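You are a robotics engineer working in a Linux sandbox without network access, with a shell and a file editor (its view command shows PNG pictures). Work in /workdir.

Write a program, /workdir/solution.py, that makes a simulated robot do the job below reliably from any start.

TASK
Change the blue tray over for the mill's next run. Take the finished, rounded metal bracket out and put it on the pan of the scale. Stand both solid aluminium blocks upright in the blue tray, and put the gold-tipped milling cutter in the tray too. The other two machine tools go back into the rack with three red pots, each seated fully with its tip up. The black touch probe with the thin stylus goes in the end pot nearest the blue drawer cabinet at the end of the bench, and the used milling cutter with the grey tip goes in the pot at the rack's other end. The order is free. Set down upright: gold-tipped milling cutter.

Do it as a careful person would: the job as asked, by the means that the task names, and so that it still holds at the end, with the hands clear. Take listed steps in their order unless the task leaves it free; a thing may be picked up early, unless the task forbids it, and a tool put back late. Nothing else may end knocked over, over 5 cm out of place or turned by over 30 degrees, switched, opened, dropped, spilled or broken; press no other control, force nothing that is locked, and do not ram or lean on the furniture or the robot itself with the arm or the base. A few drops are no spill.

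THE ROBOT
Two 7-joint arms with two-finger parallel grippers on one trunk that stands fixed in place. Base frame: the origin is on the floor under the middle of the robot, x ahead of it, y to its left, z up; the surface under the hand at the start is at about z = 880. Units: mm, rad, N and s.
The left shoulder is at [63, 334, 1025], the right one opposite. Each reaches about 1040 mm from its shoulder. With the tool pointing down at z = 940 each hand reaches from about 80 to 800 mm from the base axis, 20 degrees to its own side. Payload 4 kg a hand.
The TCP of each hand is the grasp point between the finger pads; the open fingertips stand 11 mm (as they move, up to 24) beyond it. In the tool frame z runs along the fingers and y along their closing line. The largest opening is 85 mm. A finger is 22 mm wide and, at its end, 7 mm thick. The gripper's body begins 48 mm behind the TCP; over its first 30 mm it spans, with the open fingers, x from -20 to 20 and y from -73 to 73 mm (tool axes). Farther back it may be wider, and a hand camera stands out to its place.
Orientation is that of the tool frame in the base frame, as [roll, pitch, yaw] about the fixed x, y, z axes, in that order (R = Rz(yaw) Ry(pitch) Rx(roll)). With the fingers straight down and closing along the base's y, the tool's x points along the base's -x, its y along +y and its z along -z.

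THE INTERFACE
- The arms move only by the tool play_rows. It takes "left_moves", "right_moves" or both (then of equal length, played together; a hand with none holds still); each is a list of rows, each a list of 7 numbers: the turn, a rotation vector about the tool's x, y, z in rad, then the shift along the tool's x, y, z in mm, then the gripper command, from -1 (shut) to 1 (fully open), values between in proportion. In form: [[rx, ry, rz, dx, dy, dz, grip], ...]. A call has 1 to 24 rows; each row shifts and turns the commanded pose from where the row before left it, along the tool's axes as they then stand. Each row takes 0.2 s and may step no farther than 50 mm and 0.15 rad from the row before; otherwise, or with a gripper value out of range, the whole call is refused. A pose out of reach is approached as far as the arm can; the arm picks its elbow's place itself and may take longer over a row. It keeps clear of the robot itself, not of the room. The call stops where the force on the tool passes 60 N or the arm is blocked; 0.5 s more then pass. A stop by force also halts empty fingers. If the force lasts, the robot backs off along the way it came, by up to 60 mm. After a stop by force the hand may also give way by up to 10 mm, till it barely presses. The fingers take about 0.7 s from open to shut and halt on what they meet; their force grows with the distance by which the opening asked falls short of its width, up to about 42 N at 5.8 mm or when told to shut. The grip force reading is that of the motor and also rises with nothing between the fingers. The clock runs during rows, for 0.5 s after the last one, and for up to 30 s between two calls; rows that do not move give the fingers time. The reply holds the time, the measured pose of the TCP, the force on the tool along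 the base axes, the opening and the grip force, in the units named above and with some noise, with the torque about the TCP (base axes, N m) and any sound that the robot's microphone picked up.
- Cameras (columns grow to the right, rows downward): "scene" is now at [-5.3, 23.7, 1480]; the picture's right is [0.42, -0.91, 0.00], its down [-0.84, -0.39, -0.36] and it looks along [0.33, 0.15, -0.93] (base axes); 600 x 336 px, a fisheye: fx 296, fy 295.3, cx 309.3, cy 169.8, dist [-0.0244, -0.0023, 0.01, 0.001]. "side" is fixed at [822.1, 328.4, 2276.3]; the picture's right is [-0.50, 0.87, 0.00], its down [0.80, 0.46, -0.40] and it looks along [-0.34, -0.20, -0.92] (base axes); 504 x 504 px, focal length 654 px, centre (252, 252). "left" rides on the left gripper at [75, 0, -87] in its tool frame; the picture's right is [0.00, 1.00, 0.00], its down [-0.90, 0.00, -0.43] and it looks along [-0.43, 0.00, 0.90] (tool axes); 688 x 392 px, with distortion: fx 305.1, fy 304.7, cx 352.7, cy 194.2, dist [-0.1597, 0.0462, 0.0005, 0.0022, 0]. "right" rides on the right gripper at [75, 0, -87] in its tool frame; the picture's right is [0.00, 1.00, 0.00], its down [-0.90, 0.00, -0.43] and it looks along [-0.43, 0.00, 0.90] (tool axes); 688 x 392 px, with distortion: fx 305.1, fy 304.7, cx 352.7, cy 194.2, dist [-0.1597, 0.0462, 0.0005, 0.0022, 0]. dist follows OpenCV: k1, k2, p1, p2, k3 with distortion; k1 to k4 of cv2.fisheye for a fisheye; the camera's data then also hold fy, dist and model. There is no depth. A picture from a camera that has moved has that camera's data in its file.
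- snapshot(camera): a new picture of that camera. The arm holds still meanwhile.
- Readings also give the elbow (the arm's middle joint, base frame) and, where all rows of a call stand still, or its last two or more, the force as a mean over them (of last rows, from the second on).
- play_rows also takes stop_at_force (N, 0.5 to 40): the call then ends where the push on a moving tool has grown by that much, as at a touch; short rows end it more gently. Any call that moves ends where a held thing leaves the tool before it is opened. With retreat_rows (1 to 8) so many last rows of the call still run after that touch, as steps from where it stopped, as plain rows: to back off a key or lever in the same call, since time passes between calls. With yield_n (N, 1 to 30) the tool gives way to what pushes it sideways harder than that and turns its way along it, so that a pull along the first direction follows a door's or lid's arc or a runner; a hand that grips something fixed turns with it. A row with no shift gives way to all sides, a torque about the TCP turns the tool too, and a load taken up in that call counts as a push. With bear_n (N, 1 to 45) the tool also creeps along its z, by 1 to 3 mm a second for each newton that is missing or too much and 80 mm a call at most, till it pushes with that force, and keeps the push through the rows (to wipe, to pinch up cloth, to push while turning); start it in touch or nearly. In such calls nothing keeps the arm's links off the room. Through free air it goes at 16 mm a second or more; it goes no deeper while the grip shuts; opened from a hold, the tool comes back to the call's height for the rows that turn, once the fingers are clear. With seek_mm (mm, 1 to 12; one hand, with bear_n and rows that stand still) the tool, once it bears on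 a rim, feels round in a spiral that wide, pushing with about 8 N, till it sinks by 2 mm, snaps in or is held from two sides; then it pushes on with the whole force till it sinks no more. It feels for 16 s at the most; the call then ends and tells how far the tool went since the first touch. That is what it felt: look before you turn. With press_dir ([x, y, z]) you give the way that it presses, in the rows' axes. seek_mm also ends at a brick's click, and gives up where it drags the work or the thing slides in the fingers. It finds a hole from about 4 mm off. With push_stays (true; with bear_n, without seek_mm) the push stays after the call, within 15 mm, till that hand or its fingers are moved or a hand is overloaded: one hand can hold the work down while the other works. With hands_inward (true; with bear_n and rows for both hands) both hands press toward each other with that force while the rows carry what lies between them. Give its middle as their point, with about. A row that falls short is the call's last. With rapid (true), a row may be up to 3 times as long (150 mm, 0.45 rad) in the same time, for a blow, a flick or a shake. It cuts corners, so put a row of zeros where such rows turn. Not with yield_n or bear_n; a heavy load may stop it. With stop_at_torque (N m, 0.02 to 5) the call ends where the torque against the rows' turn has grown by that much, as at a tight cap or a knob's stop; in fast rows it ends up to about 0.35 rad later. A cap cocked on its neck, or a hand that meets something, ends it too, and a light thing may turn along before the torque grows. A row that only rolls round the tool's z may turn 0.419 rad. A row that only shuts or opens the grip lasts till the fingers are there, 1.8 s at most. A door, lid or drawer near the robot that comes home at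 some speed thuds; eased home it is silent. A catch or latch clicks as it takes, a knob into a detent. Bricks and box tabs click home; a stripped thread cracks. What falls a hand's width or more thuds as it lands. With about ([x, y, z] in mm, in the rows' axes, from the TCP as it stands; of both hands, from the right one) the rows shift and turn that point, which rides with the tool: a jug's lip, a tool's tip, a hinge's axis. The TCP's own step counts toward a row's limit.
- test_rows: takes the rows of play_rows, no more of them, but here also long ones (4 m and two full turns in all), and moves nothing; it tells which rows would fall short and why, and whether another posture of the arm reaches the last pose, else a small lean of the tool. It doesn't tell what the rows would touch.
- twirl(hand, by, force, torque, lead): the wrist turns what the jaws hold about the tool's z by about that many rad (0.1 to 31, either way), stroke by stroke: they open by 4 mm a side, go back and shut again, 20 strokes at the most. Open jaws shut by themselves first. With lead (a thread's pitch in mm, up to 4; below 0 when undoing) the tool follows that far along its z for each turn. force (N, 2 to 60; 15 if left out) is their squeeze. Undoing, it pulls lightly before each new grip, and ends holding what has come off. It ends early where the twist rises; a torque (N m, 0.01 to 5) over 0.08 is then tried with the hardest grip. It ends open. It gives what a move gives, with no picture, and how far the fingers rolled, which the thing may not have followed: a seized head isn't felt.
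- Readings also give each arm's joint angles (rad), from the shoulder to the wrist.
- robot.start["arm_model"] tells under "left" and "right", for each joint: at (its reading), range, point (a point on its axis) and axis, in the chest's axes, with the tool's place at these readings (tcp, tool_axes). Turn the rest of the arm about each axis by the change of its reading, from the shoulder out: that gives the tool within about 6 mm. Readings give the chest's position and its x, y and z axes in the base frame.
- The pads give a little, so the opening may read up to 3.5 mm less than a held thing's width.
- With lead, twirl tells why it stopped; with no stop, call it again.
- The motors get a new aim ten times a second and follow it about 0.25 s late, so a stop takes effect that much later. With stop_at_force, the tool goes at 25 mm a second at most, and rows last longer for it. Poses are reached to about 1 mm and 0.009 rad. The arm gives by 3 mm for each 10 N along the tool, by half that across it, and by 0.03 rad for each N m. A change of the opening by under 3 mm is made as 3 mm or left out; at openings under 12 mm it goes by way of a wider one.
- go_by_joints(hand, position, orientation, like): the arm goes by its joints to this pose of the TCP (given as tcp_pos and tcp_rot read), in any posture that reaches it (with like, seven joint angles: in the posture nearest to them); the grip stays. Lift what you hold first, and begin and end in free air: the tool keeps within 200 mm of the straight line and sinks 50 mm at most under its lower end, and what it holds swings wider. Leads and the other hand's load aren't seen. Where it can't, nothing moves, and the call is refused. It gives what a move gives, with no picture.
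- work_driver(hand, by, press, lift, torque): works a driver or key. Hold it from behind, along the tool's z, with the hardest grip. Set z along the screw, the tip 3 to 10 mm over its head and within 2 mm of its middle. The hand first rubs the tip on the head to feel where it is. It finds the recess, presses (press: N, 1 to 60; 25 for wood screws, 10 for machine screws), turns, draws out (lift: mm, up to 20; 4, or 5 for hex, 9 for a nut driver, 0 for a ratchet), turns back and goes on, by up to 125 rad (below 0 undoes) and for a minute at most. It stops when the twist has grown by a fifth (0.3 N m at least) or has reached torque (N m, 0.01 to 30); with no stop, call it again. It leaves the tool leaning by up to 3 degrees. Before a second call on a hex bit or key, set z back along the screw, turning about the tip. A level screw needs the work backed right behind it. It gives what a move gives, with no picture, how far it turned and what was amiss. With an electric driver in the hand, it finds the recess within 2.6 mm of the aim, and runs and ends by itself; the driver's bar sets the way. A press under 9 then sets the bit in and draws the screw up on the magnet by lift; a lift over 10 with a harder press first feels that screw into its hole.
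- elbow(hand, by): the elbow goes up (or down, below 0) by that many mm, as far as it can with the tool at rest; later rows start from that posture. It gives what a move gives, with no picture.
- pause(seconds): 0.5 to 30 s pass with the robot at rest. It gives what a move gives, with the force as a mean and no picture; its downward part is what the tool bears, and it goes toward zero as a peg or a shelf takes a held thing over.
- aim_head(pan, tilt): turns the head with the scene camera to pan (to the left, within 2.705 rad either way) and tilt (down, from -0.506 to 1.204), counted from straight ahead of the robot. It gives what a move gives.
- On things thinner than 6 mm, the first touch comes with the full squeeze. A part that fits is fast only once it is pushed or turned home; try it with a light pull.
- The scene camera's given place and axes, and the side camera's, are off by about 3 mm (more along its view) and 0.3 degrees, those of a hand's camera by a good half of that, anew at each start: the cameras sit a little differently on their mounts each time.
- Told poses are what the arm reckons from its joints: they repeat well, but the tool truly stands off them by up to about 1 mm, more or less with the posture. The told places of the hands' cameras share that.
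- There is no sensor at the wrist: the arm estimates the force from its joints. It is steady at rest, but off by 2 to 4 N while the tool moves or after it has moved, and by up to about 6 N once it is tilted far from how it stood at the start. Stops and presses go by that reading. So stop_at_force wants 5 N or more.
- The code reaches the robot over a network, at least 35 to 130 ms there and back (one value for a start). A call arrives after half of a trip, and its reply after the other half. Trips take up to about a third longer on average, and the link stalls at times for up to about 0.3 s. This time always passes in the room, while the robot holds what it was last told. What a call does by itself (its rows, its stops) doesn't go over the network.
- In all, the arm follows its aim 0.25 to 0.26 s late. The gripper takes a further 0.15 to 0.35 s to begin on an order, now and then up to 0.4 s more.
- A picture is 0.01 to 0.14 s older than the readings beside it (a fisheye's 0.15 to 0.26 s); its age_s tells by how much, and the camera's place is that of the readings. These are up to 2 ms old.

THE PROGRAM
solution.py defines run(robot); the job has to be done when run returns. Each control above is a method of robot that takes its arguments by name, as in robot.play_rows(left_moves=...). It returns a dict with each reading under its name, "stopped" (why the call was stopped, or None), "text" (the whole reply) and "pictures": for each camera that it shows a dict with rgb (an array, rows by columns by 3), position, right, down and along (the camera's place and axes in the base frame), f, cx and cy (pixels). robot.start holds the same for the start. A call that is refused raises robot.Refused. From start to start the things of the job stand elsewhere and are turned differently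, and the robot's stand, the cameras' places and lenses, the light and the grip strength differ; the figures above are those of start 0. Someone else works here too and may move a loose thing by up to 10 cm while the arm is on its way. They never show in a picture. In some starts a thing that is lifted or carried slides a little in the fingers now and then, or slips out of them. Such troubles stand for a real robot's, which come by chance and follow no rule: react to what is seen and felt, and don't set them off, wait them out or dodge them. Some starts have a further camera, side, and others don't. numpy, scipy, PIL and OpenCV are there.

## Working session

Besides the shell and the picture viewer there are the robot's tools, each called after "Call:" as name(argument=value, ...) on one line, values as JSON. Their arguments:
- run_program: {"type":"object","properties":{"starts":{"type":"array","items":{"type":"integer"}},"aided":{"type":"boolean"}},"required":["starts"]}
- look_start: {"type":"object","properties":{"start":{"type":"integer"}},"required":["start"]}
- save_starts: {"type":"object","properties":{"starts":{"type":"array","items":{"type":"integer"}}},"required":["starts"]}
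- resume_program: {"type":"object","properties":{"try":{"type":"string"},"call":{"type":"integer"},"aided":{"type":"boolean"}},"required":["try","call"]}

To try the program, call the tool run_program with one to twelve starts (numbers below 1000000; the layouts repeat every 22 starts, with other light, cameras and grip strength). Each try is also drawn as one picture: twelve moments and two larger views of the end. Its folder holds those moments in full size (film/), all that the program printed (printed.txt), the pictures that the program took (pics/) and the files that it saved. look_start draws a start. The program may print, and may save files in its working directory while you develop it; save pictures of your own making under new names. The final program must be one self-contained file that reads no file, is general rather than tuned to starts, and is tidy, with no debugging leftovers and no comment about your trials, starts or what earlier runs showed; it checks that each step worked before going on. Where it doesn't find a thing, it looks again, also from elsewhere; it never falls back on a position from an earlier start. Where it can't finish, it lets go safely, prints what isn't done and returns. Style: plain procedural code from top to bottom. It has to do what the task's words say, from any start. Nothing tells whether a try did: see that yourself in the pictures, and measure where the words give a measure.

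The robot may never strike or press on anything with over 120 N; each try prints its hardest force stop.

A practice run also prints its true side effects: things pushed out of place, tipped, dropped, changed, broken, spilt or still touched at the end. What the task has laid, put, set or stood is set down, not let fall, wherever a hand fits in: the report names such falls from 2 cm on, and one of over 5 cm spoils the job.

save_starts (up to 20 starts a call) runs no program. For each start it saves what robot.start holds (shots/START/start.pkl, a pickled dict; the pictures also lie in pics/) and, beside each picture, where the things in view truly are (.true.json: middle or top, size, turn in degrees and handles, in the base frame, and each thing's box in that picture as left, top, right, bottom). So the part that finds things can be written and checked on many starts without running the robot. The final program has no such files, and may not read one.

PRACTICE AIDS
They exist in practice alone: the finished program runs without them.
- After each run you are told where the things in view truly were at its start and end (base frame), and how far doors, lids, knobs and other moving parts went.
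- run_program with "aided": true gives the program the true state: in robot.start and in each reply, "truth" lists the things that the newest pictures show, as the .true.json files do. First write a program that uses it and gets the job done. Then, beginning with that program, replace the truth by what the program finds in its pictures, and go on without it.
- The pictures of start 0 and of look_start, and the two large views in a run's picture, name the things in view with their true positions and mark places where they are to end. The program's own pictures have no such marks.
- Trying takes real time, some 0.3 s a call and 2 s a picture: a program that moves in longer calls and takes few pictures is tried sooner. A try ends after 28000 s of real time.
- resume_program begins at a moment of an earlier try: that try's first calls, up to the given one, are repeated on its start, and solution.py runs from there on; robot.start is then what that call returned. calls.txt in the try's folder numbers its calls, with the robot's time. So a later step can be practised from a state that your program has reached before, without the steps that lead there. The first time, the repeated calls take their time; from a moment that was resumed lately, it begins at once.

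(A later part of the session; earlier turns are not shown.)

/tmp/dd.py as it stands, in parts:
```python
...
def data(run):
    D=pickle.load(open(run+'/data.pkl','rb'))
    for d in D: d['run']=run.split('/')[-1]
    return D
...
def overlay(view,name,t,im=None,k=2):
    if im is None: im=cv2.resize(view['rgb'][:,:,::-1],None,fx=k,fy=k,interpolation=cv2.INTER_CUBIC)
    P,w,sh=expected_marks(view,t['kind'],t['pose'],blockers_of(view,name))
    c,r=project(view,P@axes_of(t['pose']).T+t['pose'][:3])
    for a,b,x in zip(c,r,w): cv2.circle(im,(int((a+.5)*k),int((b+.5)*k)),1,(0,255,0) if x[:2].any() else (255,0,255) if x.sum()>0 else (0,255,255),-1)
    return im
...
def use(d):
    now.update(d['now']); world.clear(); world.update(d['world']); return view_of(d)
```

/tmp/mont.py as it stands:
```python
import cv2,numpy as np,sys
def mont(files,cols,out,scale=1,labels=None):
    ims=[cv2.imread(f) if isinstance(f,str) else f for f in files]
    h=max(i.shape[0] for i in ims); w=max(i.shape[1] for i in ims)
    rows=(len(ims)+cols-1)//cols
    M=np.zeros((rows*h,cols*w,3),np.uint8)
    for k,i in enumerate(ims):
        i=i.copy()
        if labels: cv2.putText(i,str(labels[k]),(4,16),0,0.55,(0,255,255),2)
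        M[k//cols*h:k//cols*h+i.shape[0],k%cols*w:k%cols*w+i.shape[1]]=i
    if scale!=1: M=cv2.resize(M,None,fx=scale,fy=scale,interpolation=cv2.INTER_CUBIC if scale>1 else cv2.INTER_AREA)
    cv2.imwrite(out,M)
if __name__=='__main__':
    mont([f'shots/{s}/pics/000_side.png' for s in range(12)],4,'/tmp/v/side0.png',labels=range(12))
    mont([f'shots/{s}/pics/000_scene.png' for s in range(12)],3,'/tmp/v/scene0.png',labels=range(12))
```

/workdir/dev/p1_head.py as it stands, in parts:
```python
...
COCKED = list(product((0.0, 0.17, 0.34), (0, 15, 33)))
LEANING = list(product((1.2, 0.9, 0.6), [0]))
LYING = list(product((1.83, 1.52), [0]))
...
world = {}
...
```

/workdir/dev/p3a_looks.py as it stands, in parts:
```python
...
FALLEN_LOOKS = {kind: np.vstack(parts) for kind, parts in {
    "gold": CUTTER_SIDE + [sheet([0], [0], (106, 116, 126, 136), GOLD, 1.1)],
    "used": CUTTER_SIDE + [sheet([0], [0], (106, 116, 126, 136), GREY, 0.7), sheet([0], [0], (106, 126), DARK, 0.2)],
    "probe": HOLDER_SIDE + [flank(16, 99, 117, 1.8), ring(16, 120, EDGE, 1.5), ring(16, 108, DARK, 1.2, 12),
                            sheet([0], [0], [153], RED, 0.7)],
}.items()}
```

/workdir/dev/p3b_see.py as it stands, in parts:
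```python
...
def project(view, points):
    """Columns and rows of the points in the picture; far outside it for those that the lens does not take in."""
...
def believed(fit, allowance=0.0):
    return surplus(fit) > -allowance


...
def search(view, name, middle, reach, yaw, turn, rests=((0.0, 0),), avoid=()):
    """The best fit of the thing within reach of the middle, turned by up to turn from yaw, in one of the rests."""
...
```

```bash
cd /workdir; cat dev/p8_drop.py dev/p8b_drop.py; cat /tmp/sw3.py; cat /tmp/lg.sh /tmp/dr.sh
```

```text
true_carry, dropped, true_stand_up, standing = carry, [], stand_up, []
def stand_up(robot, plan):
    standing.append(1); true_stand_up(robot, plan); standing.pop()
def carry(robot, hand, name, route):
    if name not in TOOLS or dropped.count(name) > 0 or standing: return true_carry(robot, hand, name, route)
    dropped.append(name)
    rng = np.random.default_rng(int(abs(world['tray']['xy'].sum()) * 100) + len(dropped))
    move_load(robot, hand, name, route[1], step=15)
    u = rng.uniform()
    k = rng.integers(3, 6) if u < .45 else rng.integers(6, 22) if u < .8 else 21
    p = route[2:k + 1].copy(); d = (route[k] - route[k - 1])[:3]; d = d / np.linalg.norm(d) * (10 if .45 < u < .8 else 0)
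    p[-1, 4:] += rng.normal(size=2) * (0.13 if u < .45 else 0.04); p[-1, :3] -= 2 * d
    if u >= .8: p[-1, :2] += rng.normal(size=2) * 5
    if not move_load(robot, hand, name, p): return False
    grip_order[hand] = 0.15
    command(robot, "play_rows", **{hand + '_moves': [[0, 0, 0, *(d @ pose_of(hand)[1]).tolist(), 0.15]] * 3})
    world[name] = make_thing(name, *(world[name]['pose'] + np.r_[3 * d, 0, 0, 0]))
    command(robot, "snapshot", camera='scene')
    t = tool_truth(name)
    log('   dropped', name, p[-1, :3], t and (t['centre'], t.get('tilt', 0)))
    return False
def tool_truth(name):
    return next((t for t in now['truth'] if name in TOOLS and t['name'].startswith({'used': 'used', 'probe': 'touch', 'gold': 'gold'}[name])), None)
def note(what, name, fit):
    if fit['score'] == -1: return log('    ', what, name, 'nothing')
    t = tool_truth(name)
    log('    ', what.replace('!! ', ''), name, 'score %.2f share %.2f' % (fit['score'], fit['share']), fit['pose'], *(['err', (fit['pose'][:3] + axes_of(fit['pose'])[:, 2] * t['size'][2] / 2 - t['centre']).round(), '%.2f' % (tilt_of(fit) - np.radians(t.get('tilt', 0)))] if t else []))


true_set_down, dropped = set_down, []
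def set_down(robot, hand, name, end):
    if name in dropped or end[2] == BENCH: return true_set_down(robot, hand, name, end)
    dropped.append(name)
    if end[2] == POT_FLOOR:
        if pose_of(hand)[1][2, 0] > -0.1:
            across = pose_of(hand)[1][:, 1]
            end = np.r_[end[:3], np.arctan2(across[0], -across[1]), 0, 0]
            world[name] = make_thing(name, *world[name]["pose"][:3], end[3])
            look_at_load(robot, hand, name)
        move_load(robot, hand, name, at_height(end, POT_RIM + 20), step=5)
    set_opening(robot, hand, min(WIDTH[kind_of(name)] + 14, 84))
    log('   !! dropped', name)
    return False
exec(open('/tmp/sw2.py').read().split("if __name__")[0])
import os,time
if not os.path.exists('/tmp/swset.pkl'):
    S=[]
    for r,t in CASES+[('018_start221',394),('018_start221',528)]:
        d,at=load_case(r,t); v=use(d); S.append(dict(d=d,cast=wood_hues[d['cam']].copy(),id='%s %d'%(r[9:],t),true=None))
    for r in sorted(glob.glob('/workdir/runs/02[167]_*')):
        for d in data(r):
            if d['tag'].startswith('look_at_load') and not any(s['id'].startswith(r[-3:]+' '+d['tag'][13:]) for s in S):
                v=use(d); name=d['tag'].split()[1]; place,tool=pose_of(d['cam'])
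                if abs(now[d['cam']+'_gripper_width']-43)>0.7: continue
                S.append(dict(d=d,cast=wood_hues[d['cam']].copy(),id=r[-3:]+' '+name,true=np.arctan2(*(UP@tool)[[0,2]]*[1,-1])))
    pickle.dump(S,open('/tmp/swset.pkl','wb'))
S=pickle.load(open('/tmp/swset.pkl','rb'))
def view_s(s):
    d=s['d']; now.update(d['now']); world.clear(); world.update(d['world']); wood_hues[d['cam']]=s['cast']; return _mv(d['cam'],pic(d))
def angle(f,tool):
    a=axes_of(f['pose'])[:,2]@tool; return np.arctan2(a[0],-a[2])
exec(open('/tmp/sw_try.py').read())
if __name__=='__main__':
  ims=[]; errs=[]; t0=time.time()
  for s in S[:14] if sys.argv[1]=='a' else S[14+int(sys.argv[2])::int(sys.argv[3])]:
    v=view_s(s); d=s['d']; name=d['tag'].split()[1]; hand=d['cam']; place,tool=pose_of(hand)
    f=swing(v,hand,name); neck=(f['pose'][:3]+NECK*axes_of(f['pose'])[:,2]-place)@tool
    if s['true'] is None or abs(angle(f,tool)-s['true'])>0.08: print(s['id'],name,'score %.2f share %.2f angle %.2f'%(f['score'],f['share'],angle(f,tool)),s['true'] and round(s['true'],2),neck.round())
    if s['true']: errs.append((angle(f,tool)-s['true'],f['score']))
    im=overlay(dict(v,looks=SWUNG_LOOKS),name,f,k=1.2)[134:470,290:560].copy(); cv2.putText(im,s['id'],(5,20),0,.6,(0,255,255),2); ims.append(im)
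  if errs: print(len(errs),np.percentile(errs,[0,10,50,90,100],axis=0).T)
  else: cv2.imwrite('/tmp/v/a.png',np.vstack([np.hstack(ims[k:k+7]) for k in range(0,14,7)]))
  print('%.1f s each'%((time.time()-t0)/len(ims)))
# lg.sh run from to name
awk -v a=$2 -v b=$3 '$1>=a && $1<=b' /workdir/runs/$1/log.txt | grep -v ' also \|closer look\|!! stop\|^[0-9]* *pic .* scene' | awk -v n="$4" '!/ (near|far|discover) [a-z]+ (block )?score/ || $0 ~ n' | grep -v ' near ' | sed 's/stopped in row \([0-9]*\) ([a-z]* hand): \(.\{22\}\).*/STOP\1 \2/; s/  */ /g; s/\[ /[/g' | cut -c1-150
for r in /workdir/runs/$1; do echo "--- $(basename $r)"; grep ' dropped \| == \(used\|probe\|gold\) [a-z]* \(neck\|shank\)\| swing \| hoist \| fallen ' $r/log.txt | grep -v '!! stop' | sed 's/  */ /g; s/\[ /[/g; s/ lean//; s/ None merit//; s/score //; s/share //; s/stopped in row.*/STOP/' | awk '$2=="fallen"{if($4>0.3) print $1,$2,$3,$4,$5,$(NF-3),$(NF-2),$(NF-1),$NF; next} $2=="hoist"{print $1,$2,$(NF-2),$(NF-1),$NF; next} $2=="swing"{print $1,$2,$3,$4,$10,$11,$(NF-3),$(NF-2),$(NF-1),$NF; next} $2=="=="{printf "%s ", $1"="substr($3,1,1) substr($4,1,1); next} {print}' | cut -c1-160; done
```

```bash
cd /workdir; export OMP_NUM_THREADS=1 OPENBLAS_NUM_THREADS=1; cat > /tmp/r635c.py <<'E'
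exec(open('/tmp/dd.py').read())
import time
D=data('/workdir/runs/028_start635'); ims=[]
for i in (38,40,41,52):
    d=D[i]; v=use(d); world.pop('used',None); print(i,d['tag'],d['cam'])
    fs=[]
    for rests in (LYING,LEANING,COCKED):
        t0=time.time(); f=search(v,'used',np.array([790.,0]),70,0.0,np.pi,rests); print('  ',rests[0],round(f['score'],2),round(f['edges'],2),round(f['share'],2),believed(f),f['pose'],'%.1f'%(time.time()-t0)); fs.append(f)
    f=max(fs,key=surplus)
    vv=dict(v,looks=FALLEN_LOOKS); im=overlay(vv,'used',f,k=2); c,r=project(v,np.array([[770.,0,900]])); x,y=int(np.clip(c[0]*2,200,1176)),int(np.clip(r[0]*2,200,584)); ims.append(im[y-200:y+200,x-200:x+200])
cv2.imwrite('/tmp/v/a.png',np.hstack(ims))
E
python3 /tmp/r635c.py
```

```text
38 look_closely used left
   (1.83, 0) 0.23 0.18 1.0 False [856.36  26.07 926.    -3.03   1.85  -0.  ] 7.0
   (1.2, 0) 0.19 0.12 0.9 False [662.23  -2.15 907.52   0.07   1.45   0.  ] 8.3
   (0.0, 0) 0.38 0.13 1.0 False [719.05   0.46 880.     0.     0.    -0.  ] 5.0
40 look_closely used left
   (1.83, 0) 0.44 0.29 1.0 True [801.85   6.97 928.68   3.11   1.87  -0.  ] 7.5
   (1.2, 0) 0.18 0.21 1.0 False [771.5    6.16 892.49   0.    -0.47  -0.14] 8.4
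   (0.0, 0) 0.42 0.16 1.0 False [767.29   3.01 880.     0.     0.    -0.  ] 6.0
41 find_dropped used left
   (1.83, 0) 0.34 0.24 1.0 True [801.15   6.65 923.54   3.11   1.82   0.  ] 7.2
   (1.2, 0) 0.26 0.2 1.0 False [792.9    5.72 909.74   3.06   1.52   0.  ] 7.9
   (0.0, 0) 0.32 0.24 1.0 False [785.27   1.9  877.53   0.    -0.27  -0.13] 5.5
52 look_closely used right
   (1.83, 0) 0.42 0.31 1.0 True [800.31   7.86 925.99   3.11   1.85  -0.  ] 7.4
   (1.2, 0) 0.22 0.16 1.0 False [747.36  10.44 891.09   3.13   0.5   -0.  ] 7.9
   (0.0, 0) 0.25 0.08 1.0 False [812.19  65.16 939.35   3.03   0.61   0.  ] 6.4
```

Call:
run_program(starts=[635,624,636,637,638,639,640,641,642,643,644,645])

```text
start 635: the program ran to its end; ended at 932 s after 326 calls; force stops 0; side effects: none; picture: runs/029_start635/film.png
truly, at the start (base frame, mm): milled bracket middle [470.0, -49.0, 932.0], turned 90.0 degrees; parts scale pan top [480.0, 481.0, 985.0], turned 90.0 degrees; aluminium block middle [222.0, 322.0, 930.0], turned 85.0 degrees; parts tray top [470.0, -49.0, 884.0], turned 92.0 degrees; aluminium block middle [373.0, 195.0, 930.0], turned 35.0 degrees; used milling cutter middle [737.0, -49.0, 951.0], turned -13.0 degrees; right tool rack pot top [240.0, -30.0, 892.0], turned 90.0 degrees; touch probe middle [650.0, 139.0, 958.0], turned 35.0 degrees; left tool rack pot top [240.0, -270.0, 892.0], turned 90.0 degrees; gold-tipped milling cutter middle [240.0, -150.0, 964.0], turned 90.0 degrees; oil brush middle [280.0, -500.0, 979.0], turned 90.0 degrees; brush pot middle [280.0, -500.0, 935.0], turned 90.0 degrees; oil dish middle [450.0, -480.0, 898.0], turned 90.0 degrees; parts tray middle [470.0, -49.0, 910.0], turned 92.0 degrees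; measuring jug middle [300.0, -700.0, 952.0], turned 110.0 degrees; parts scale middle [500.0, 481.0, 1090.0], turned 90.0 degrees
truly, at the end (base frame, mm): milled bracket middle [479.0, 471.0, 1033.0], turned 90.0 degrees; parts scale pan top [480.0, 481.0, 985.0], turned 90.0 degrees; aluminium block middle [467.0, 44.0, 934.0], turned 1.0 degrees; parts tray top [470.0, -53.0, 884.0], turned 91.0 degrees; aluminium block middle [475.0, -150.0, 934.0], turned 1.0 degrees; used milling cutter middle [238.0, -31.0, 964.0], turned 107.0 degrees; right tool rack pot top [240.0, -30.0, 892.0], turned 90.0 degrees; touch probe middle [241.0, -271.0, 971.0], turned -150.0 degrees; left tool rack pot top [240.0, -270.0, 892.0], turned 90.0 degrees; gold-tipped milling cutter middle [511.0, -54.0, 955.0], turned 121.0 degrees; oil brush middle [280.0, -500.0, 979.0], turned 90.0 degrees; measuring jug middle [300.0, -700.0, 952.0], turned 110.0 degrees; brush pot middle [280.0, -500.0, 935.0], turned 90.0 degrees; lid middle [310.0, -910.0, 1063.0], turned 90.0 degrees
truly, parts that move: height gauge slider slides from 0 (shut) to 160 (open) mm: 2.3 at the start, 2.3 to 2.3 on the way, 2.3 at the end; parts scale tare button slides from 0 (shut) to 2 (open) mm: -0 at the start, -0 to -0 on the way, -0 at the end
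138    !! stop move stopped in row 11 (left hand): the held thing left the tool; the commanded pose is now the measured one
138    !! lost bracket [ 471.76  -47.87 1012.48   -1.58   -0.      0.  ]
260    !! stop move stopped in row 8 (right hand): the held thing left the tool; the commanded pose is now the measured one
260    !! lost first block [371.02 195.84 961.     0.61  -0.     0.  ]
381    !! stop move stopped in row 8 (left hand): the held thing left the tool; the commanded pose is now the measured one
381    !! lost second block [223.36 322.18 965.8   -1.67  -0.     0.  ]
594    !! stop move stopped in row 10 (right hand): the held thing left the tool; the commanded pose is now the measured one
594    !! lost probe [696.45 -97.18 954.8   -0.48  -0.    -0.  ]
660      !! fallen probe score 0.53 share 1.00 [720.63 -70.44 921.27  -1.     1.77  -0.  ]
660      !! fallen probe score 0.07 share 1.00 [723.51 -80.62 897.05  -1.31   0.84  -0.  ]
660      !! fallen probe score 0.18 share 1.00 [ 735.29 -100.27  920.58    0.     -0.38    0.14]
725      !! swing probe score 0.39 share 0.47 [ 772.75 -104.19  936.52    2.14   -0.19   -0.3 ]
The tray is changed over.
sim 932 s, real 1509 s, 62 pictures brl brl fir fir sel sel usr prr prr prr gol

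start 624: the program ran to its end; ended at 511 s after 204 calls; force stops 0; side effects: none; picture: runs/029_start624/film.png
truly, at the start (base frame, mm): milled bracket middle [470.0, -141.0, 932.0], turned 90.0 degrees; parts scale pan top [480.0, 389.0, 985.0], turned 90.0 degrees; aluminium block middle [245.0, 97.0, 930.0], turned -131.0 degrees; parts tray top [470.0, -141.0, 884.0], turned 92.0 degrees; aluminium block middle [365.0, 145.0, 930.0], turned 90.0 degrees; used milling cutter middle [718.0, -130.0, 951.0], turned -179.0 degrees; right tool rack pot top [240.0, -80.0, 892.0], turned 90.0 degrees; touch probe middle [534.0, 86.0, 958.0], turned 178.0 degrees; left tool rack pot top [240.0, -320.0, 892.0], turned 90.0 degrees; gold-tipped milling cutter middle [240.0, -200.0, 964.0], turned 90.0 degrees; parts scale middle [500.0, 389.0, 1090.0], turned 90.0 degrees; parts tray middle [470.0, -141.0, 910.0], turned 92.0 degrees; oil brush middle [280.0, -550.0, 979.0], turned 90.0 degrees
truly, at the end (base frame, mm): milled bracket middle [480.0, 394.0, 1033.0], turned 90.0 degrees; parts scale pan top [480.0, 389.0, 985.0], turned 90.0 degrees; aluminium block middle [478.0, -242.0, 934.0], turned -178.0 degrees; parts tray top [470.0, -141.0, 884.0], turned 92.0 degrees; aluminium block middle [466.0, -45.0, 934.0], turned -178.0 degrees; used milling cutter middle [240.0, -78.0, 964.0], turned -29.0 degrees; right tool rack pot top [240.0, -80.0, 892.0], turned 90.0 degrees; touch probe middle [240.0, -319.0, 971.0], turned 179.0 degrees; left tool rack pot top [240.0, -320.0, 892.0], turned 90.0 degrees; gold-tipped milling cutter middle [511.0, -139.0, 955.0], turned 92.0 degrees; oil brush middle [280.0, -550.0, 979.0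], turned 90.0 degrees; brush pot middle [280.0, -550.0, 935.0], turned 90.0 degrees; measuring jug middle [300.0, -750.0, 952.0], turned 110.0 degrees; lid middle [310.0, -960.0, 1063.0], turned 90.0 degrees
truly, parts that move: height gauge slider slides from 0 (shut) to 160 (open) mm: 2.3 at the start, 2.3 to 2.3 on the way, 2.3 at the end; parts scale tare button slides from 0 (shut) to 2 (open) mm: -0 at the start, -0 to -0 on the way, -0 at the end
The tray is changed over.
sim 511 s, real 971 s, 39 pictures brl ser fil usr prr gor

start 636: the program ran to its end; ended at 594 s after 222 calls; force stops 0; side effects: none; picture: runs/029_start636/film.png
truly, at the start (base frame, mm): milled bracket middle [470.0, -47.0, 932.0], turned 90.0 degrees; parts scale pan top [480.0, 483.0, 985.0], turned 90.0 degrees; aluminium block middle [235.0, 359.0, 930.0], turned 89.0 degrees; parts tray top [470.0, -47.0, 884.0], turned 92.0 degrees; aluminium block middle [361.0, 216.0, 930.0], turned -100.0 degrees; used milling cutter middle [663.0, 75.0, 951.0], turned -20.0 degrees; right tool rack pot top [240.0, 20.0, 892.0], turned 90.0 degrees; touch probe middle [557.0, 238.0, 958.0], turned -65.0 degrees; left tool rack pot top [240.0, -220.0, 892.0], turned 90.0 degrees; gold-tipped milling cutter middle [240.0, -100.0, 964.0], turned 90.0 degrees; parts tray middle [470.0, -47.0, 910.0], turned 92.0 degrees; parts scale middle [500.0, 483.0, 1090.0], turned 90.0 degrees; oil brush middle [280.0, -450.0, 979.0], turned 90.0 degrees; brush pot middle [280.0, -450.0, 935.0], turned 90.0 degrees; oil dish middle [450.0, -430.0, 898.0], turned 90.0 degrees
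truly, at the end (base frame, mm): milled bracket middle [454.0, 423.0, 1033.0], turned 120.0 degrees; parts scale pan top [480.0, 483.0, 985.0], turned 90.0 degrees; aluminium block middle [465.0, 55.0, 934.0], turned 2.0 degrees; parts tray top [470.0, -47.0, 884.0], turned 92.0 degrees; aluminium block middle [471.0, -142.0, 934.0], turned -178.0 degrees; used milling cutter middle [239.0, 19.0, 964.0], turned -50.0 degrees; right tool rack pot top [240.0, 20.0, 892.0], turned 90.0 degrees; touch probe middle [240.0, -221.0, 971.0], turned -4.0 degrees; left tool rack pot top [240.0, -220.0, 892.0], turned 90.0 degrees; gold-tipped milling cutter middle [510.0, -44.0, 955.0], turned 152.0 degrees; measuring jug middle [300.0, -650.0, 952.0], turned 110.0 degrees; oil brush middle [280.0, -450.0, 979.0], turned 90.0 degrees; lid middle [310.0, -860.0, 1063.0], turned 90.0 degrees; brush pot middle [280.0, -450.0, 935.0], turned 90.0 degrees; coolant concentrate bottle middle [310.0, -860.0, 974.0], turned 90.0 degrees
truly, parts that move: height gauge slider slides from 0 (shut) to 160 (open) mm: 2.3 at the start, 2.3 to 2.3 on the way, 2.3 at the end; parts scale tare button slides from 0 (shut) to 2 (open) mm: -0 at the start, -0 to -0 on the way, -0 at the end
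104    !! missing ['gold']
116    !! missing ['gold']
The tray is changed over.
sim 594 s, real 1130 s, 43 pictures brl fil fil ser usl prr gol

start 637: the program ran to its end; ended at 781 s after 263 calls; force stops 0; side effects: none; picture: runs/029_start637/film.png
truly, at the start (base frame, mm): milled bracket middle [601.0, -250.0, 932.0], turned 90.0 degrees; parts scale pan top [611.0, 280.0, 985.0], turned 90.0 degrees; aluminium block middle [436.0, -170.0, 930.0], turned 87.0 degrees; parts tray top [601.0, -250.0, 884.0], turned 92.0 degrees; aluminium block middle [541.0, 24.0, 930.0], turned -48.0 degrees; used milling cutter middle [813.0, -213.0, 951.0], turned -29.0 degrees; right tool rack pot top [290.0, -130.0, 892.0], turned 90.0 degrees; touch probe middle [794.0, -44.0, 958.0], turned 61.0 degrees; left tool rack pot top [290.0, -370.0, 892.0], turned 90.0 degrees; gold-tipped milling cutter middle [290.0, -250.0, 964.0], turned 90.0 degrees; parts scale middle [631.0, 280.0, 1090.0], turned 90.0 degrees; oil brush middle [330.0, -600.0, 979.0], turned 90.0 degrees; brush pot middle [330.0, -600.0, 935.0], turned 90.0 degrees; parts tray middle [601.0, -250.0, 910.0], turned 92.0 degrees
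truly, at the end (base frame, mm): milled bracket middle [613.0, 219.0, 1033.0], turned -120.0 degrees; parts scale pan top [611.0, 280.0, 985.0], turned 90.0 degrees; aluminium block middle [599.0, -348.0, 934.0], turned -178.0 degrees; parts tray top [601.0, -250.0, 884.0], turned 92.0 degrees; aluminium block middle [597.0, -149.0, 934.0], turned -178.0 degrees; used milling cutter middle [291.0, -130.0, 964.0], turned -88.0 degrees; right tool rack pot top [290.0, -130.0, 892.0], turned 90.0 degrees; touch probe middle [290.0, -370.0, 971.0], turned 92.0 degrees; left tool rack pot top [290.0, -370.0, 892.0], turned 90.0 degrees; gold-tipped milling cutter middle [559.0, -251.0, 955.0], turned 91.0 degrees; oil brush middle [330.0, -600.0, 979.0], turned 90.0 degrees; brush pot middle [330.0, -600.0, 935.0], turned 90.0 degrees; measuring jug middle [350.0, -800.0, 952.0], turned 110.0 degrees
truly, parts that move: height gauge slider slides from 0 (shut) to 160 (open) mm: 2.3 at the start, 2.3 to 2.3 on the way, 2.3 at the end; parts scale tare button slides from 0 (shut) to 2 (open) mm: -0 at the start, -0 to -0 on the way, -0 at the end
The tray is changed over.
sim 781 s, real 1399 s, 50 pictures brr usr prr fir fir fir sel ser gol

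start 638: the program ran to its end; ended at 497 s after 192 calls; force stops 0; side effects: none; picture: runs/029_start638/film.png
truly, at the start (base frame, mm): milled bracket middle [470.0, -146.0, 932.0], turned 90.0 degrees; parts scale pan top [480.0, 384.0, 985.0], turned 90.0 degrees; aluminium block middle [304.0, 106.0, 930.0], turned 43.0 degrees; parts tray top [470.0, -146.0, 884.0], turned 92.0 degrees; aluminium block middle [503.0, 125.0, 930.0], turned 38.0 degrees; used milling cutter middle [656.0, -162.0, 951.0], turned -65.0 degrees; right tool rack pot top [240.0, -80.0, 892.0], turned 90.0 degrees; touch probe middle [625.0, 21.0, 958.0], turned -171.0 degrees; left tool rack pot top [240.0, -320.0, 892.0], turned 90.0 degrees; gold-tipped milling cutter middle [240.0, -200.0, 964.0], turned 90.0 degrees; parts tray middle [470.0, -146.0, 910.0], turned 92.0 degrees; parts scale middle [500.0, 384.0, 1090.0], turned 90.0 degrees
truly, at the end (base frame, mm): milled bracket middle [481.0, 382.0, 1033.0], turned 91.0 degrees; parts scale pan top [480.0, 384.0, 985.0], turned 90.0 degrees; aluminium block middle [474.0, -244.0, 934.0], turned 2.0 degrees; parts tray top [470.0, -146.0, 884.0], turned 92.0 degrees; aluminium block middle [468.0, -49.0, 934.0], turned 2.0 degrees; used milling cutter middle [241.0, -79.0, 964.0], turned 21.0 degrees; right tool rack pot top [240.0, -80.0, 892.0], turned 90.0 degrees; touch probe middle [241.0, -319.0, 971.0], turned 68.0 degrees; left tool rack pot top [240.0, -320.0, 892.0], turned 90.0 degrees; gold-tipped milling cutter middle [430.0, -151.0, 955.0], turned 4.0 degrees; oil brush middle [280.0, -550.0, 979.0], turned 90.0 degrees; brush pot middle [280.0, -550.0, 935.0], turned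 90.0 degrees; measuring jug middle [300.0, -750.0, 952.0], turned 110.0 degrees; lid middle [310.0, -960.0, 1063.0], turned 90.0 degrees
truly, parts that move: height gauge slider slides from 0 (shut) to 160 (open) mm: 2.3 at the start, 2.3 to 2.3 on the way, 2.3 at the end; parts scale tare button slides from 0 (shut) to 2 (open) mm: -0 at the start, -0 to -0 on the way, -0 at the end
The tray is changed over.
sim 496 s, real 959 s, 38 pictures brl fir sel usr prr gor

start 639: the program ran to its end; ended at 598 s after 227 calls; force stops 0; side effects: none; picture: runs/029_start639/film.png
truly, at the start (base frame, mm): milled bracket middle [470.0, -83.0, 932.0], turned 90.0 degrees; parts scale pan top [480.0, 447.0, 985.0], turned 90.0 degrees; aluminium block middle [214.0, 128.0, 930.0], turned -85.0 degrees; parts tray top [470.0, -83.0, 884.0], turned 92.0 degrees; aluminium block middle [456.0, 148.0, 930.0], turned 0.0 degrees; used milling cutter middle [704.0, -9.0, 951.0], turned 100.0 degrees; right tool rack pot top [240.0, -30.0, 892.0], turned 90.0 degrees; touch probe middle [634.0, 192.0, 958.0], turned 151.0 degrees; left tool rack pot top [240.0, -270.0, 892.0], turned 90.0 degrees; gold-tipped milling cutter middle [240.0, -150.0, 964.0], turned 90.0 degrees; parts tray middle [470.0, -83.0, 910.0], turned 92.0 degrees; parts scale middle [500.0, 447.0, 1090.0], turned 90.0 degrees
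truly, at the end (base frame, mm): milled bracket middle [474.0, 437.0, 1033.0], turned 91.0 degrees; parts scale pan top [480.0, 447.0, 985.0], turned 90.0 degrees; aluminium block middle [473.0, -180.0, 934.0], turned 2.0 degrees; parts tray top [470.0, -83.0, 884.0], turned 92.0 degrees; aluminium block middle [466.0, 12.0, 934.0], turned 2.0 degrees; used milling cutter middle [242.0, -29.0, 964.0], turned 40.0 degrees; right tool rack pot top [240.0, -30.0, 892.0], turned 90.0 degrees; touch probe middle [241.0, -268.0, 971.0], turned -29.0 degrees; left tool rack pot top [240.0, -270.0, 892.0], turned 90.0 degrees; gold-tipped milling cutter middle [509.0, -80.0, 955.0], turned 32.0 degrees; oil brush middle [280.0, -500.0, 979.0], turned 90.0 degrees; measuring jug middle [300.0, -700.0, 952.0], turned 110.0 degrees; brush pot middle [280.0, -500.0, 935.0], turned 90.0 degrees; lid middle [310.0, -910.0, 1063.0], turned 90.0 degrees
truly, parts that move: height gauge slider slides from 0 (shut) to 160 (open) mm: 2.3 at the start, 2.3 to 2.3 on the way, 2.3 at the end; parts scale tare button slides from 0 (shut) to 2 (open) mm: -0 at the start, -0 to -0 on the way, -0 at the end
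259    !! stop move stopped in row 10 (right hand): the held thing left the tool; the commanded pose is now the measured one
259    !! lost second block [215.66 131.24 990.71  -1.48   0.     0.01]
The tray is changed over.
sim 598 s, real 1153 s, 42 pictures brl fil ser ser usl prr gor

start 640: the program ran to its end; ended at 530 s after 202 calls; force stops 0; side effects: none; picture: runs/029_start640/film.png
truly, at the start (base frame, mm): milled bracket middle [570.0, -148.0, 932.0], turned 90.0 degrees; parts scale pan top [580.0, 382.0, 985.0], turned 90.0 degrees; aluminium block middle [418.0, 55.0, 930.0], turned 3.0 degrees; parts tray top [570.0, -148.0, 884.0], turned 92.0 degrees; aluminium block middle [563.0, 125.0, 930.0], turned 64.0 degrees; used milling cutter middle [745.0, -133.0, 951.0], turned 123.0 degrees; right tool rack pot top [340.0, -80.0, 892.0], turned 90.0 degrees; touch probe middle [703.0, 94.0, 958.0], turned -50.0 degrees; left tool rack pot top [340.0, -320.0, 892.0], turned 90.0 degrees; gold-tipped milling cutter middle [340.0, -200.0, 964.0], turned 90.0 degrees; oil brush middle [380.0, -550.0, 979.0], turned 90.0 degrees; brush pot middle [380.0, -550.0, 935.0], turned 90.0 degrees; measuring jug middle [400.0, -750.0, 952.0], turned 110.0 degrees; oil dish middle [550.0, -530.0, 898.0], turned 90.0 degrees; lid middle [410.0, -960.0, 1063.0], turned 90.0 degrees; parts scale middle [600.0, 382.0, 1090.0], turned 90.0 degrees
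truly, at the end (base frame, mm): milled bracket middle [585.0, 384.0, 1033.0], turned -88.0 degrees; parts scale pan top [580.0, 382.0, 985.0], turned 90.0 degrees; aluminium block middle [576.0, -242.0, 934.0], turned 2.0 degrees; aluminium block middle [566.0, -51.0, 934.0], turned 1.0 degrees; used milling cutter middle [340.0, -81.0, 964.0], turned 64.0 degrees; right tool rack pot top [340.0, -80.0, 892.0], turned 90.0 degrees; touch probe middle [340.0, -319.0, 971.0], turned -20.0 degrees; left tool rack pot top [340.0, -320.0, 892.0], turned 90.0 degrees; gold-tipped milling cutter middle [529.0, -150.0, 955.0], turned 94.0 degrees; oil brush middle [380.0, -550.0, 979.0], turned 90.0 degrees; brush pot middle [380.0, -550.0, 935.0], turned 90.0 degrees; measuring jug middle [400.0, -750.0, 952.0], turned 110.0 degrees
truly, parts that move: parts scale tare button slides from 0 (shut) to 2 (open) mm: -0 at the start, -0 to -0 on the way, -0 at the end
The tray is changed over.
sim 530 s, real 1100 s, 38 pictures brl fir sel usr prr gol

start 641: the program ran to its end; ended at 5211 s after 1725 calls; force stops 0; side effects: blank tipped; blank was dropped, not set down; picture: runs/029_start641/film.png
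truly, at the start (base frame, mm): milled bracket middle [470.0, 2.0, 932.0], turned 90.0 degrees; parts scale pan top [480.0, 532.0, 985.0], turned 90.0 degrees; aluminium block middle [289.0, 268.0, 930.0], turned -32.0 degrees; parts tray top [470.0, 2.0, 884.0], turned 92.0 degrees; aluminium block middle [446.0, 236.0, 930.0], turned 94.0 degrees; used milling cutter middle [694.0, 55.0, 951.0], turned -5.0 degrees; right tool rack pot top [240.0, 20.0, 892.0], turned 90.0 degrees; touch probe middle [550.0, 254.0, 958.0], turned -143.0 degrees; left tool rack pot top [240.0, -220.0, 892.0], turned 90.0 degrees; gold-tipped milling cutter middle [240.0, -100.0, 964.0], turned 90.0 degrees; parts tray middle [470.0, 2.0, 910.0], turned 92.0 degrees; parts scale middle [500.0, 532.0, 1090.0], turned 90.0 degrees
truly, at the end (base frame, mm): milled bracket middle [479.0, 528.0, 1033.0], turned 89.0 degrees; parts scale pan top [480.0, 532.0, 985.0], turned 90.0 degrees; aluminium block middle [474.0, -90.0, 934.0], turned -178.0 degrees; parts tray top [470.0, 2.0, 884.0], turned 92.0 degrees; aluminium block middle [509.0, 302.0, 915.0], turned -177.0 degrees; used milling cutter middle [241.0, 19.0, 964.0], turned -35.0 degrees; right tool rack pot top [240.0, 20.0, 892.0], turned 90.0 degrees; touch probe middle [238.0, -220.0, 971.0], turned 5.0 degrees; left tool rack pot top [240.0, -220.0, 892.0], turned 90.0 degrees; gold-tipped milling cutter middle [474.0, 1.0, 955.0], turned -178.0 degrees; measuring jug middle [300.0, -650.0, 952.0], turned 110.0 degrees; oil brush middle [280.0, -450.0, 979.0], turned 90.0 degrees; lid middle [310.0, -860.0, 1063.0], turned 90.0 degrees; brush pot middle [280.0, -450.0, 935.0], turned 90.0 degrees; coolant concentrate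 bottle middle [310.0, -860.0, 974.0], turned 90.0 degrees
truly, parts that move: height gauge slider slides from 0 (shut) to 160 (open) mm: 2.3 at the start, 2.3 to 2.3 on the way, 2.3 at the end; parts scale tare button slides from 0 (shut) to 2 (open) mm: -0 at the start, -0 to -0 on the way, -0 at the end
! missing ['second block']
1843    !! missing ['second block']
1863    !! missing ['second block']
1937    !! missing ['second block']
1957    !! missing ['second block']
2031    !! missing ['second block']
2051    !! missing ['second block']
2147    !! missing ['second block']
2168    !! missing ['second block']
2297    !! missing ['second block']
2317    !! missing ['second block']
2395    !! missing ['second block']
2415    !! missing ['second block']
2500    !! missing ['second block']
2518    !! missing ['second block']
2621    !! missing ['second block']
2641    !! missing ['second block']
2735    !! missing ['second block']
2754    !! missing ['second block']
2920    !! missing ['second block']
2940    !! missing ['second block']
3110    !! missing ['second block']
3130    !! missing ['second block']
3225    !! missing ['second block']
3244    !! missing ['second block']
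3352    !! missing ['second block']
3369    !! missing ['second block']
3436    !! missing ['second block']
3452    !! missing ['second block']
3522    !! missing ['second block']
3538    !! missing ['second block']
3610    !! missing ['second block']
3628    !! missing ['second block']
3696    !! missing ['second block']
3713    !! missing ['second block']
3779    !! missing ['second block']
3796    !! missing ['second block']
3868    !! missing ['second block']
3886    !! missing ['second block']
3958    !! missing ['second block']
3979    !! missing ['second block']
4050    !! missing ['second block']
4070    !! missing ['second block']
4151    !! missing ['second block']
4168    !! missing ['second block']
4263    !! missing ['second block']
4280    !! missing ['second block']
4360    !! missing ['second block']
4376    !! missing ['second block']
4466    !! missing ['second block']
4486    !! missing ['second block']
4580    !! missing ['second block']
4600    !! missing ['second block']
4702    !! missing ['second block']
4721    !! missing ['second block']
4824    !! missing ['second block']
4842    !! missing ['second block']
4928    !! missing ['second block']
4948    !! missing ['second block']
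5038    !! missing ['second block']
5056    !! missing ['second block']
5165    !! missing ['second block']
5183    !! missing ['second block']
Not done: second block
sim 5211 s, real 6179 s, 289 pictures brl fil sel prl sel sel sel sel usl prl prr sel sel sel sel sel gol sel sel sel sel sel sel sel sel sel sel sel sel sel sel sel sel sel sel sel sel sel sel sel sel sel sel sel sel

start 642: the program ran to its end; ended at 1446 s after 491 calls; force stops 0; side effects: none; picture: runs/029_start642/film.png
truly, at the start (base frame, mm): milled bracket middle [660.0, -150.0, 932.0], turned 90.0 degrees; parts scale pan top [670.0, 380.0, 985.0], turned 90.0 degrees; aluminium block middle [418.0, 216.0, 930.0], turned 137.0 degrees; parts tray top [660.0, -150.0, 884.0], turned 92.0 degrees; aluminium block middle [567.0, 76.0, 930.0], turned -19.0 degrees; used milling cutter middle [826.0, -80.0, 951.0], turned 43.0 degrees; right tool rack pot top [390.0, -30.0, 892.0], turned 90.0 degrees; touch probe middle [716.0, 137.0, 958.0], turned 82.0 degrees; left tool rack pot top [390.0, -270.0, 892.0], turned 90.0 degrees; gold-tipped milling cutter middle [390.0, -150.0, 964.0], turned 90.0 degrees; oil brush middle [430.0, -500.0, 979.0], turned 90.0 degrees; brush pot middle [430.0, -500.0, 935.0], turned 90.0 degrees; measuring jug middle [450.0, -700.0, 952.0], turned 110.0 degrees; lid middle [460.0, -910.0, 1063.0], turned 90.0 degrees; oil dish middle [600.0, -480.0, 898.0], turned 90.0 degrees; coolant concentrate bottle middle [460.0, -910.0, 974.0], turned 90.0 degrees
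truly, at the end (base frame, mm): milled bracket middle [689.0, 316.0, 1033.0], turned 60.0 degrees; parts scale pan top [670.0, 380.0, 985.0], turned 90.0 degrees; aluminium block middle [660.0, -241.0, 934.0], turned -179.0 degrees; aluminium block middle [655.0, -50.0, 934.0], turned -177.0 degrees; used milling cutter middle [390.0, -31.0, 964.0], turned -39.0 degrees; right tool rack pot top [390.0, -30.0, 892.0], turned 90.0 degrees; touch probe middle [391.0, -271.0, 971.0], turned -40.0 degrees; left tool rack pot top [390.0, -270.0, 892.0], turned 90.0 degrees; gold-tipped milling cutter middle [619.0, -151.0, 955.0], turned 92.0 degrees; oil brush middle [430.0, -500.0, 979.0], turned 90.0 degrees
truly, parts that move: height gauge slider slides from 0 (shut) to 160 (open) mm: 2.3 at the start, 2.3 to 2.3 on the way, 2.3 at the end; parts scale tare button slides from 0 (shut) to 2 (open) mm: -0 at the start, -0 to -0 on the way, -0 at the end
147    !! stop move stopped in row 8 (right hand): the held thing left the tool; the commanded pose is now the measured one
147    !! lost used [827.08 -76.32 968.     0.     0.     0.  ]
204      !! fallen used score 0.46 share 1.00 [856.03 -31.34 924.59   1.03   1.84  -0.  ]
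204      !! fallen used score 0.20 share 1.00 [850.24 -51.27 892.9    1.79   0.6    0.  ]
204      !! fallen used score 0.36 share 1.00 [864.29  -1.47 880.     0.     0.    -0.  ]
329      !! fallen used score 0.45 share 1.00 [827.54  55.97 924.12   0.99   1.83   0.  ]
329      !! fallen used score 0.16 share 1.00 [836.95  67.58 892.77   1.7    0.59  -0.  ]
329      !! fallen used score 0.35 share 1.00 [848.77 129.96 918.93   0.    -0.36   0.02]
555      !! fallen used score 0.37 share 1.00 [711.46 112.83 923.2    0.58   1.81  -0.  ]
555      !! fallen used score 0.32 share 0.65 [809.   200.47 892.47  -3.     0.57  -0.  ]
555      !! fallen used score 0.49 share 0.98 [779.61 164.78 901.77   0.    -0.22  -0.24]
602      !! fallen used score 0.54 share 1.00 [714.32 104.73 924.03   0.58   1.83   0.  ]
602      !! fallen used score 0.34 share 0.40 [805.74 252.7  892.75  -2.57   0.59  -0.  ]
602      !! fallen used score 0.49 share 1.00 [764.19 153.8  880.     0.     0.    -0.  ]
720      !! swing used score 0.43 share 0.67 [770.25 144.76 938.57  -2.57   0.01  -0.  ]
The tray is changed over.
sim 1446 s, real 2198 s, 82 pictures usr usr prl usl usl usl usl brl brr brl fil fir sel ser gol usl

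start 643: the program ran to its end; ended at 554 s after 214 calls; force stops 0; side effects: none; picture: runs/029_start643/film.png
truly, at the start (base frame, mm): milled bracket middle [572.0, -100.0, 932.0], turned 90.0 degrees; parts scale pan top [582.0, 430.0, 985.0], turned 90.0 degrees; aluminium block middle [240.0, 239.0, 930.0], turned 119.0 degrees; parts tray top [572.0, -100.0, 884.0], turned 92.0 degrees; aluminium block middle [372.0, 53.0, 930.0], turned -76.0 degrees; used milling cutter middle [737.0, 4.0, 951.0], turned -99.0 degrees; right tool rack pot top [240.0, 20.0, 892.0], turned 90.0 degrees; touch probe middle [637.0, 146.0, 958.0], turned -170.0 degrees; left tool rack pot top [240.0, -220.0, 892.0], turned 90.0 degrees; gold-tipped milling cutter middle [240.0, -100.0, 964.0], turned 90.0 degrees; oil brush middle [280.0, -450.0, 979.0], turned 90.0 degrees; brush pot middle [280.0, -450.0, 935.0], turned 90.0 degrees; oil dish middle [450.0, -430.0, 898.0], turned 90.0 degrees; measuring jug middle [300.0, -650.0, 952.0], turned 110.0 degrees; parts tray middle [572.0, -100.0, 910.0], turned 92.0 degrees; parts scale middle [602.0, 430.0, 1090.0], turned 90.0 degrees
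truly, at the end (base frame, mm): milled bracket middle [581.0, 430.0, 1033.0], turned -88.0 degrees; parts scale pan top [582.0, 430.0, 985.0], turned 90.0 degrees; aluminium block middle [577.0, -196.0, 934.0], turned 3.0 degrees; parts tray top [572.0, -100.0, 884.0], turned 92.0 degrees; aluminium block middle [566.0, -4.0, 934.0], turned 3.0 degrees; used milling cutter middle [240.0, 18.0, 964.0], turned -159.0 degrees; right tool rack pot top [240.0, 20.0, 892.0], turned 90.0 degrees; touch probe middle [239.0, -221.0, 971.0], turned -112.0 degrees; left tool rack pot top [240.0, -220.0, 892.0], turned 90.0 degrees; gold-tipped milling cutter middle [574.0, -98.0, 955.0], turned 92.0 degrees; measuring jug middle [300.0, -650.0, 952.0], turned 110.0 degrees; oil brush middle [280.0, -450.0, 979.0], turned 90.0 degrees; lid middle [310.0, -860.0, 1063.0], turned 90.0 degrees; brush pot middle [280.0, -450.0, 935.0], turned 90.0 degrees; coolant concentrate bottle middle [310.0, -860.0, 974.0], turned 90.0 degrees
truly, parts that move: parts scale tare button slides from 0 (shut) to 2 (open) mm: -0 at the start, -0 to -0 on the way, -0 at the end
100    !! missing ['gold']
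114    !! missing ['gold']
The tray is changed over.
sim 554 s, real 1052 s, 40 pictures brl fir sel usl prr gor

start 644: the program ran to its end; ended at 552 s after 213 calls; force stops 0; side effects: none; picture: runs/029_start644/film.png
truly, at the start (base frame, mm): milled bracket middle [470.0, -113.0, 932.0], turned 90.0 degrees; parts scale pan top [480.0, 417.0, 985.0], turned 90.0 degrees; aluminium block middle [279.0, 76.0, 930.0], turned 90.0 degrees; parts tray top [470.0, -113.0, 884.0], turned 92.0 degrees; aluminium block middle [468.0, 117.0, 930.0], turned 0.0 degrees; used milling cutter middle [642.0, -17.0, 951.0], turned -171.0 degrees; right tool rack pot top [240.0, -80.0, 892.0], turned 90.0 degrees; touch probe middle [616.0, 122.0, 958.0], turned -11.0 degrees; left tool rack pot top [240.0, -320.0, 892.0], turned 90.0 degrees; gold-tipped milling cutter middle [240.0, -200.0, 964.0], turned 90.0 degrees; parts tray middle [470.0, -113.0, 910.0], turned 92.0 degrees; parts scale middle [500.0, 417.0, 1090.0], turned 90.0 degrees; oil brush middle [280.0, -550.0, 979.0], turned 90.0 degrees; oil dish middle [450.0, -530.0, 898.0], turned 90.0 degrees; brush pot middle [280.0, -550.0, 935.0], turned 90.0 degrees
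truly, at the end (base frame, mm): milled bracket middle [482.0, 411.0, 1033.0], turned 90.0 degrees; parts scale pan top [480.0, 417.0, 985.0], turned 90.0 degrees; aluminium block middle [469.0, -212.0, 934.0], turned 3.0 degrees; parts tray top [470.0, -113.0, 884.0], turned 92.0 degrees; aluminium block middle [466.0, -11.0, 934.0], turned 3.0 degrees; used milling cutter middle [240.0, -81.0, 964.0], turned -172.0 degrees; right tool rack pot top [240.0, -80.0, 892.0], turned 90.0 degrees; touch probe middle [240.0, -322.0, 971.0], turned -130.0 degrees; left tool rack pot top [240.0, -320.0, 892.0], turned 90.0 degrees; gold-tipped milling cutter middle [511.0, -105.0, 955.0], turned 33.0 degrees; oil brush middle [280.0, -550.0, 979.0], turned 90.0 degrees; brush pot middle [280.0, -550.0, 935.0], turned 90.0 degrees; measuring jug middle [300.0, -750.0, 952.0], turned 110.0 degrees; lid middle [310.0, -960.0, 1063.0], turned 90.0 degrees
truly, parts that move: height gauge slider slides from 0 (shut) to 160 (open) mm: 2.3 at the start, 2.3 to 2.3 on the way, 2.3 at the end; parts scale tare button slides from 0 (shut) to 2 (open) mm: -0 at the start, -0 to -0 on the way, -0 at the end
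The tray is changed over.
sim 552 s, real 1085 s, 41 pictures brl fir fir sel usl prr gor

start 645: the program ran to its end; ended at 613 s after 231 calls; force stops 0; side effects: none; picture: runs/029_start645/film.png
truly, at the start (base frame, mm): milled bracket middle [520.0, 26.0, 932.0], turned 90.0 degrees; parts scale pan top [530.0, 556.0, 985.0], turned 90.0 degrees; aluminium block middle [319.0, 251.0, 930.0], turned 136.0 degrees; parts tray top [520.0, 26.0, 884.0], turned 92.0 degrees; aluminium block middle [503.0, 271.0, 930.0], turned -97.0 degrees; used milling cutter middle [740.0, 33.0, 951.0], turned 71.0 degrees; right tool rack pot top [290.0, 70.0, 892.0], turned 90.0 degrees; touch probe middle [608.0, 324.0, 958.0], turned 89.0 degrees; left tool rack pot top [290.0, -170.0, 892.0], turned 90.0 degrees; gold-tipped milling cutter middle [290.0, -50.0, 964.0], turned 90.0 degrees; parts tray middle [520.0, 26.0, 910.0], turned 92.0 degrees; oil brush middle [330.0, -400.0, 979.0], turned 90.0 degrees; brush pot middle [330.0, -400.0, 935.0], turned 90.0 degrees; parts scale middle [550.0, 556.0, 1090.0], turned 90.0 degrees; oil dish middle [500.0, -380.0, 898.0], turned 90.0 degrees
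truly, at the end (base frame, mm): milled bracket middle [536.0, 556.0, 1033.0], turned 90.0 degrees; parts scale pan top [530.0, 556.0, 985.0], turned 90.0 degrees; aluminium block middle [526.0, -72.0, 934.0], turned -178.0 degrees; aluminium block middle [511.0, 122.0, 934.0], turned -178.0 degrees; used milling cutter middle [291.0, 71.0, 964.0], turned 9.0 degrees; right tool rack pot top [290.0, 70.0, 892.0], turned 90.0 degrees; touch probe middle [290.0, -172.0, 971.0], turned 107.0 degrees; left tool rack pot top [290.0, -170.0, 892.0], turned 90.0 degrees; gold-tipped milling cutter middle [481.0, 23.0, 955.0], turned 92.0 degrees; lid middle [360.0, -810.0, 1063.0], turned 90.0 degrees; measuring jug middle [350.0, -600.0, 952.0], turned 110.0 degrees; oil brush middle [330.0, -400.0, 979.0], turned 90.0 degrees; brush pot middle [330.0, -400.0, 935.0], turned 90.0 degrees; coolant concentrate bottle middle [360.0, -810.0, 974.0], turned 90.0 degrees
truly, parts that move: spray bottle trigger turns from 0 (shut) to 20 (open) degrees: -0 at the start, -0 to -0 on the way, -0 at the end; height gauge slider slides from 0 (shut) to 160 (open) mm: 2.3 at the start, 2.3 to 2.3 on the way, 2.3 at the end; parts scale tare button slides from 0 (shut) to 2 (open) mm: -0 at the start, -0 to -0 on the way, -0 at the end
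445    !! stop move stopped in row 12 (left hand): the held thing left the tool; the commanded pose is now the measured one
445    !! lost probe [376.03 226.88 966.4   -0.73   0.     0.  ]
The tray is changed over.
sim 613 s, real 1178 s, 44 pictures brl fil sel usl prl prr gol
```

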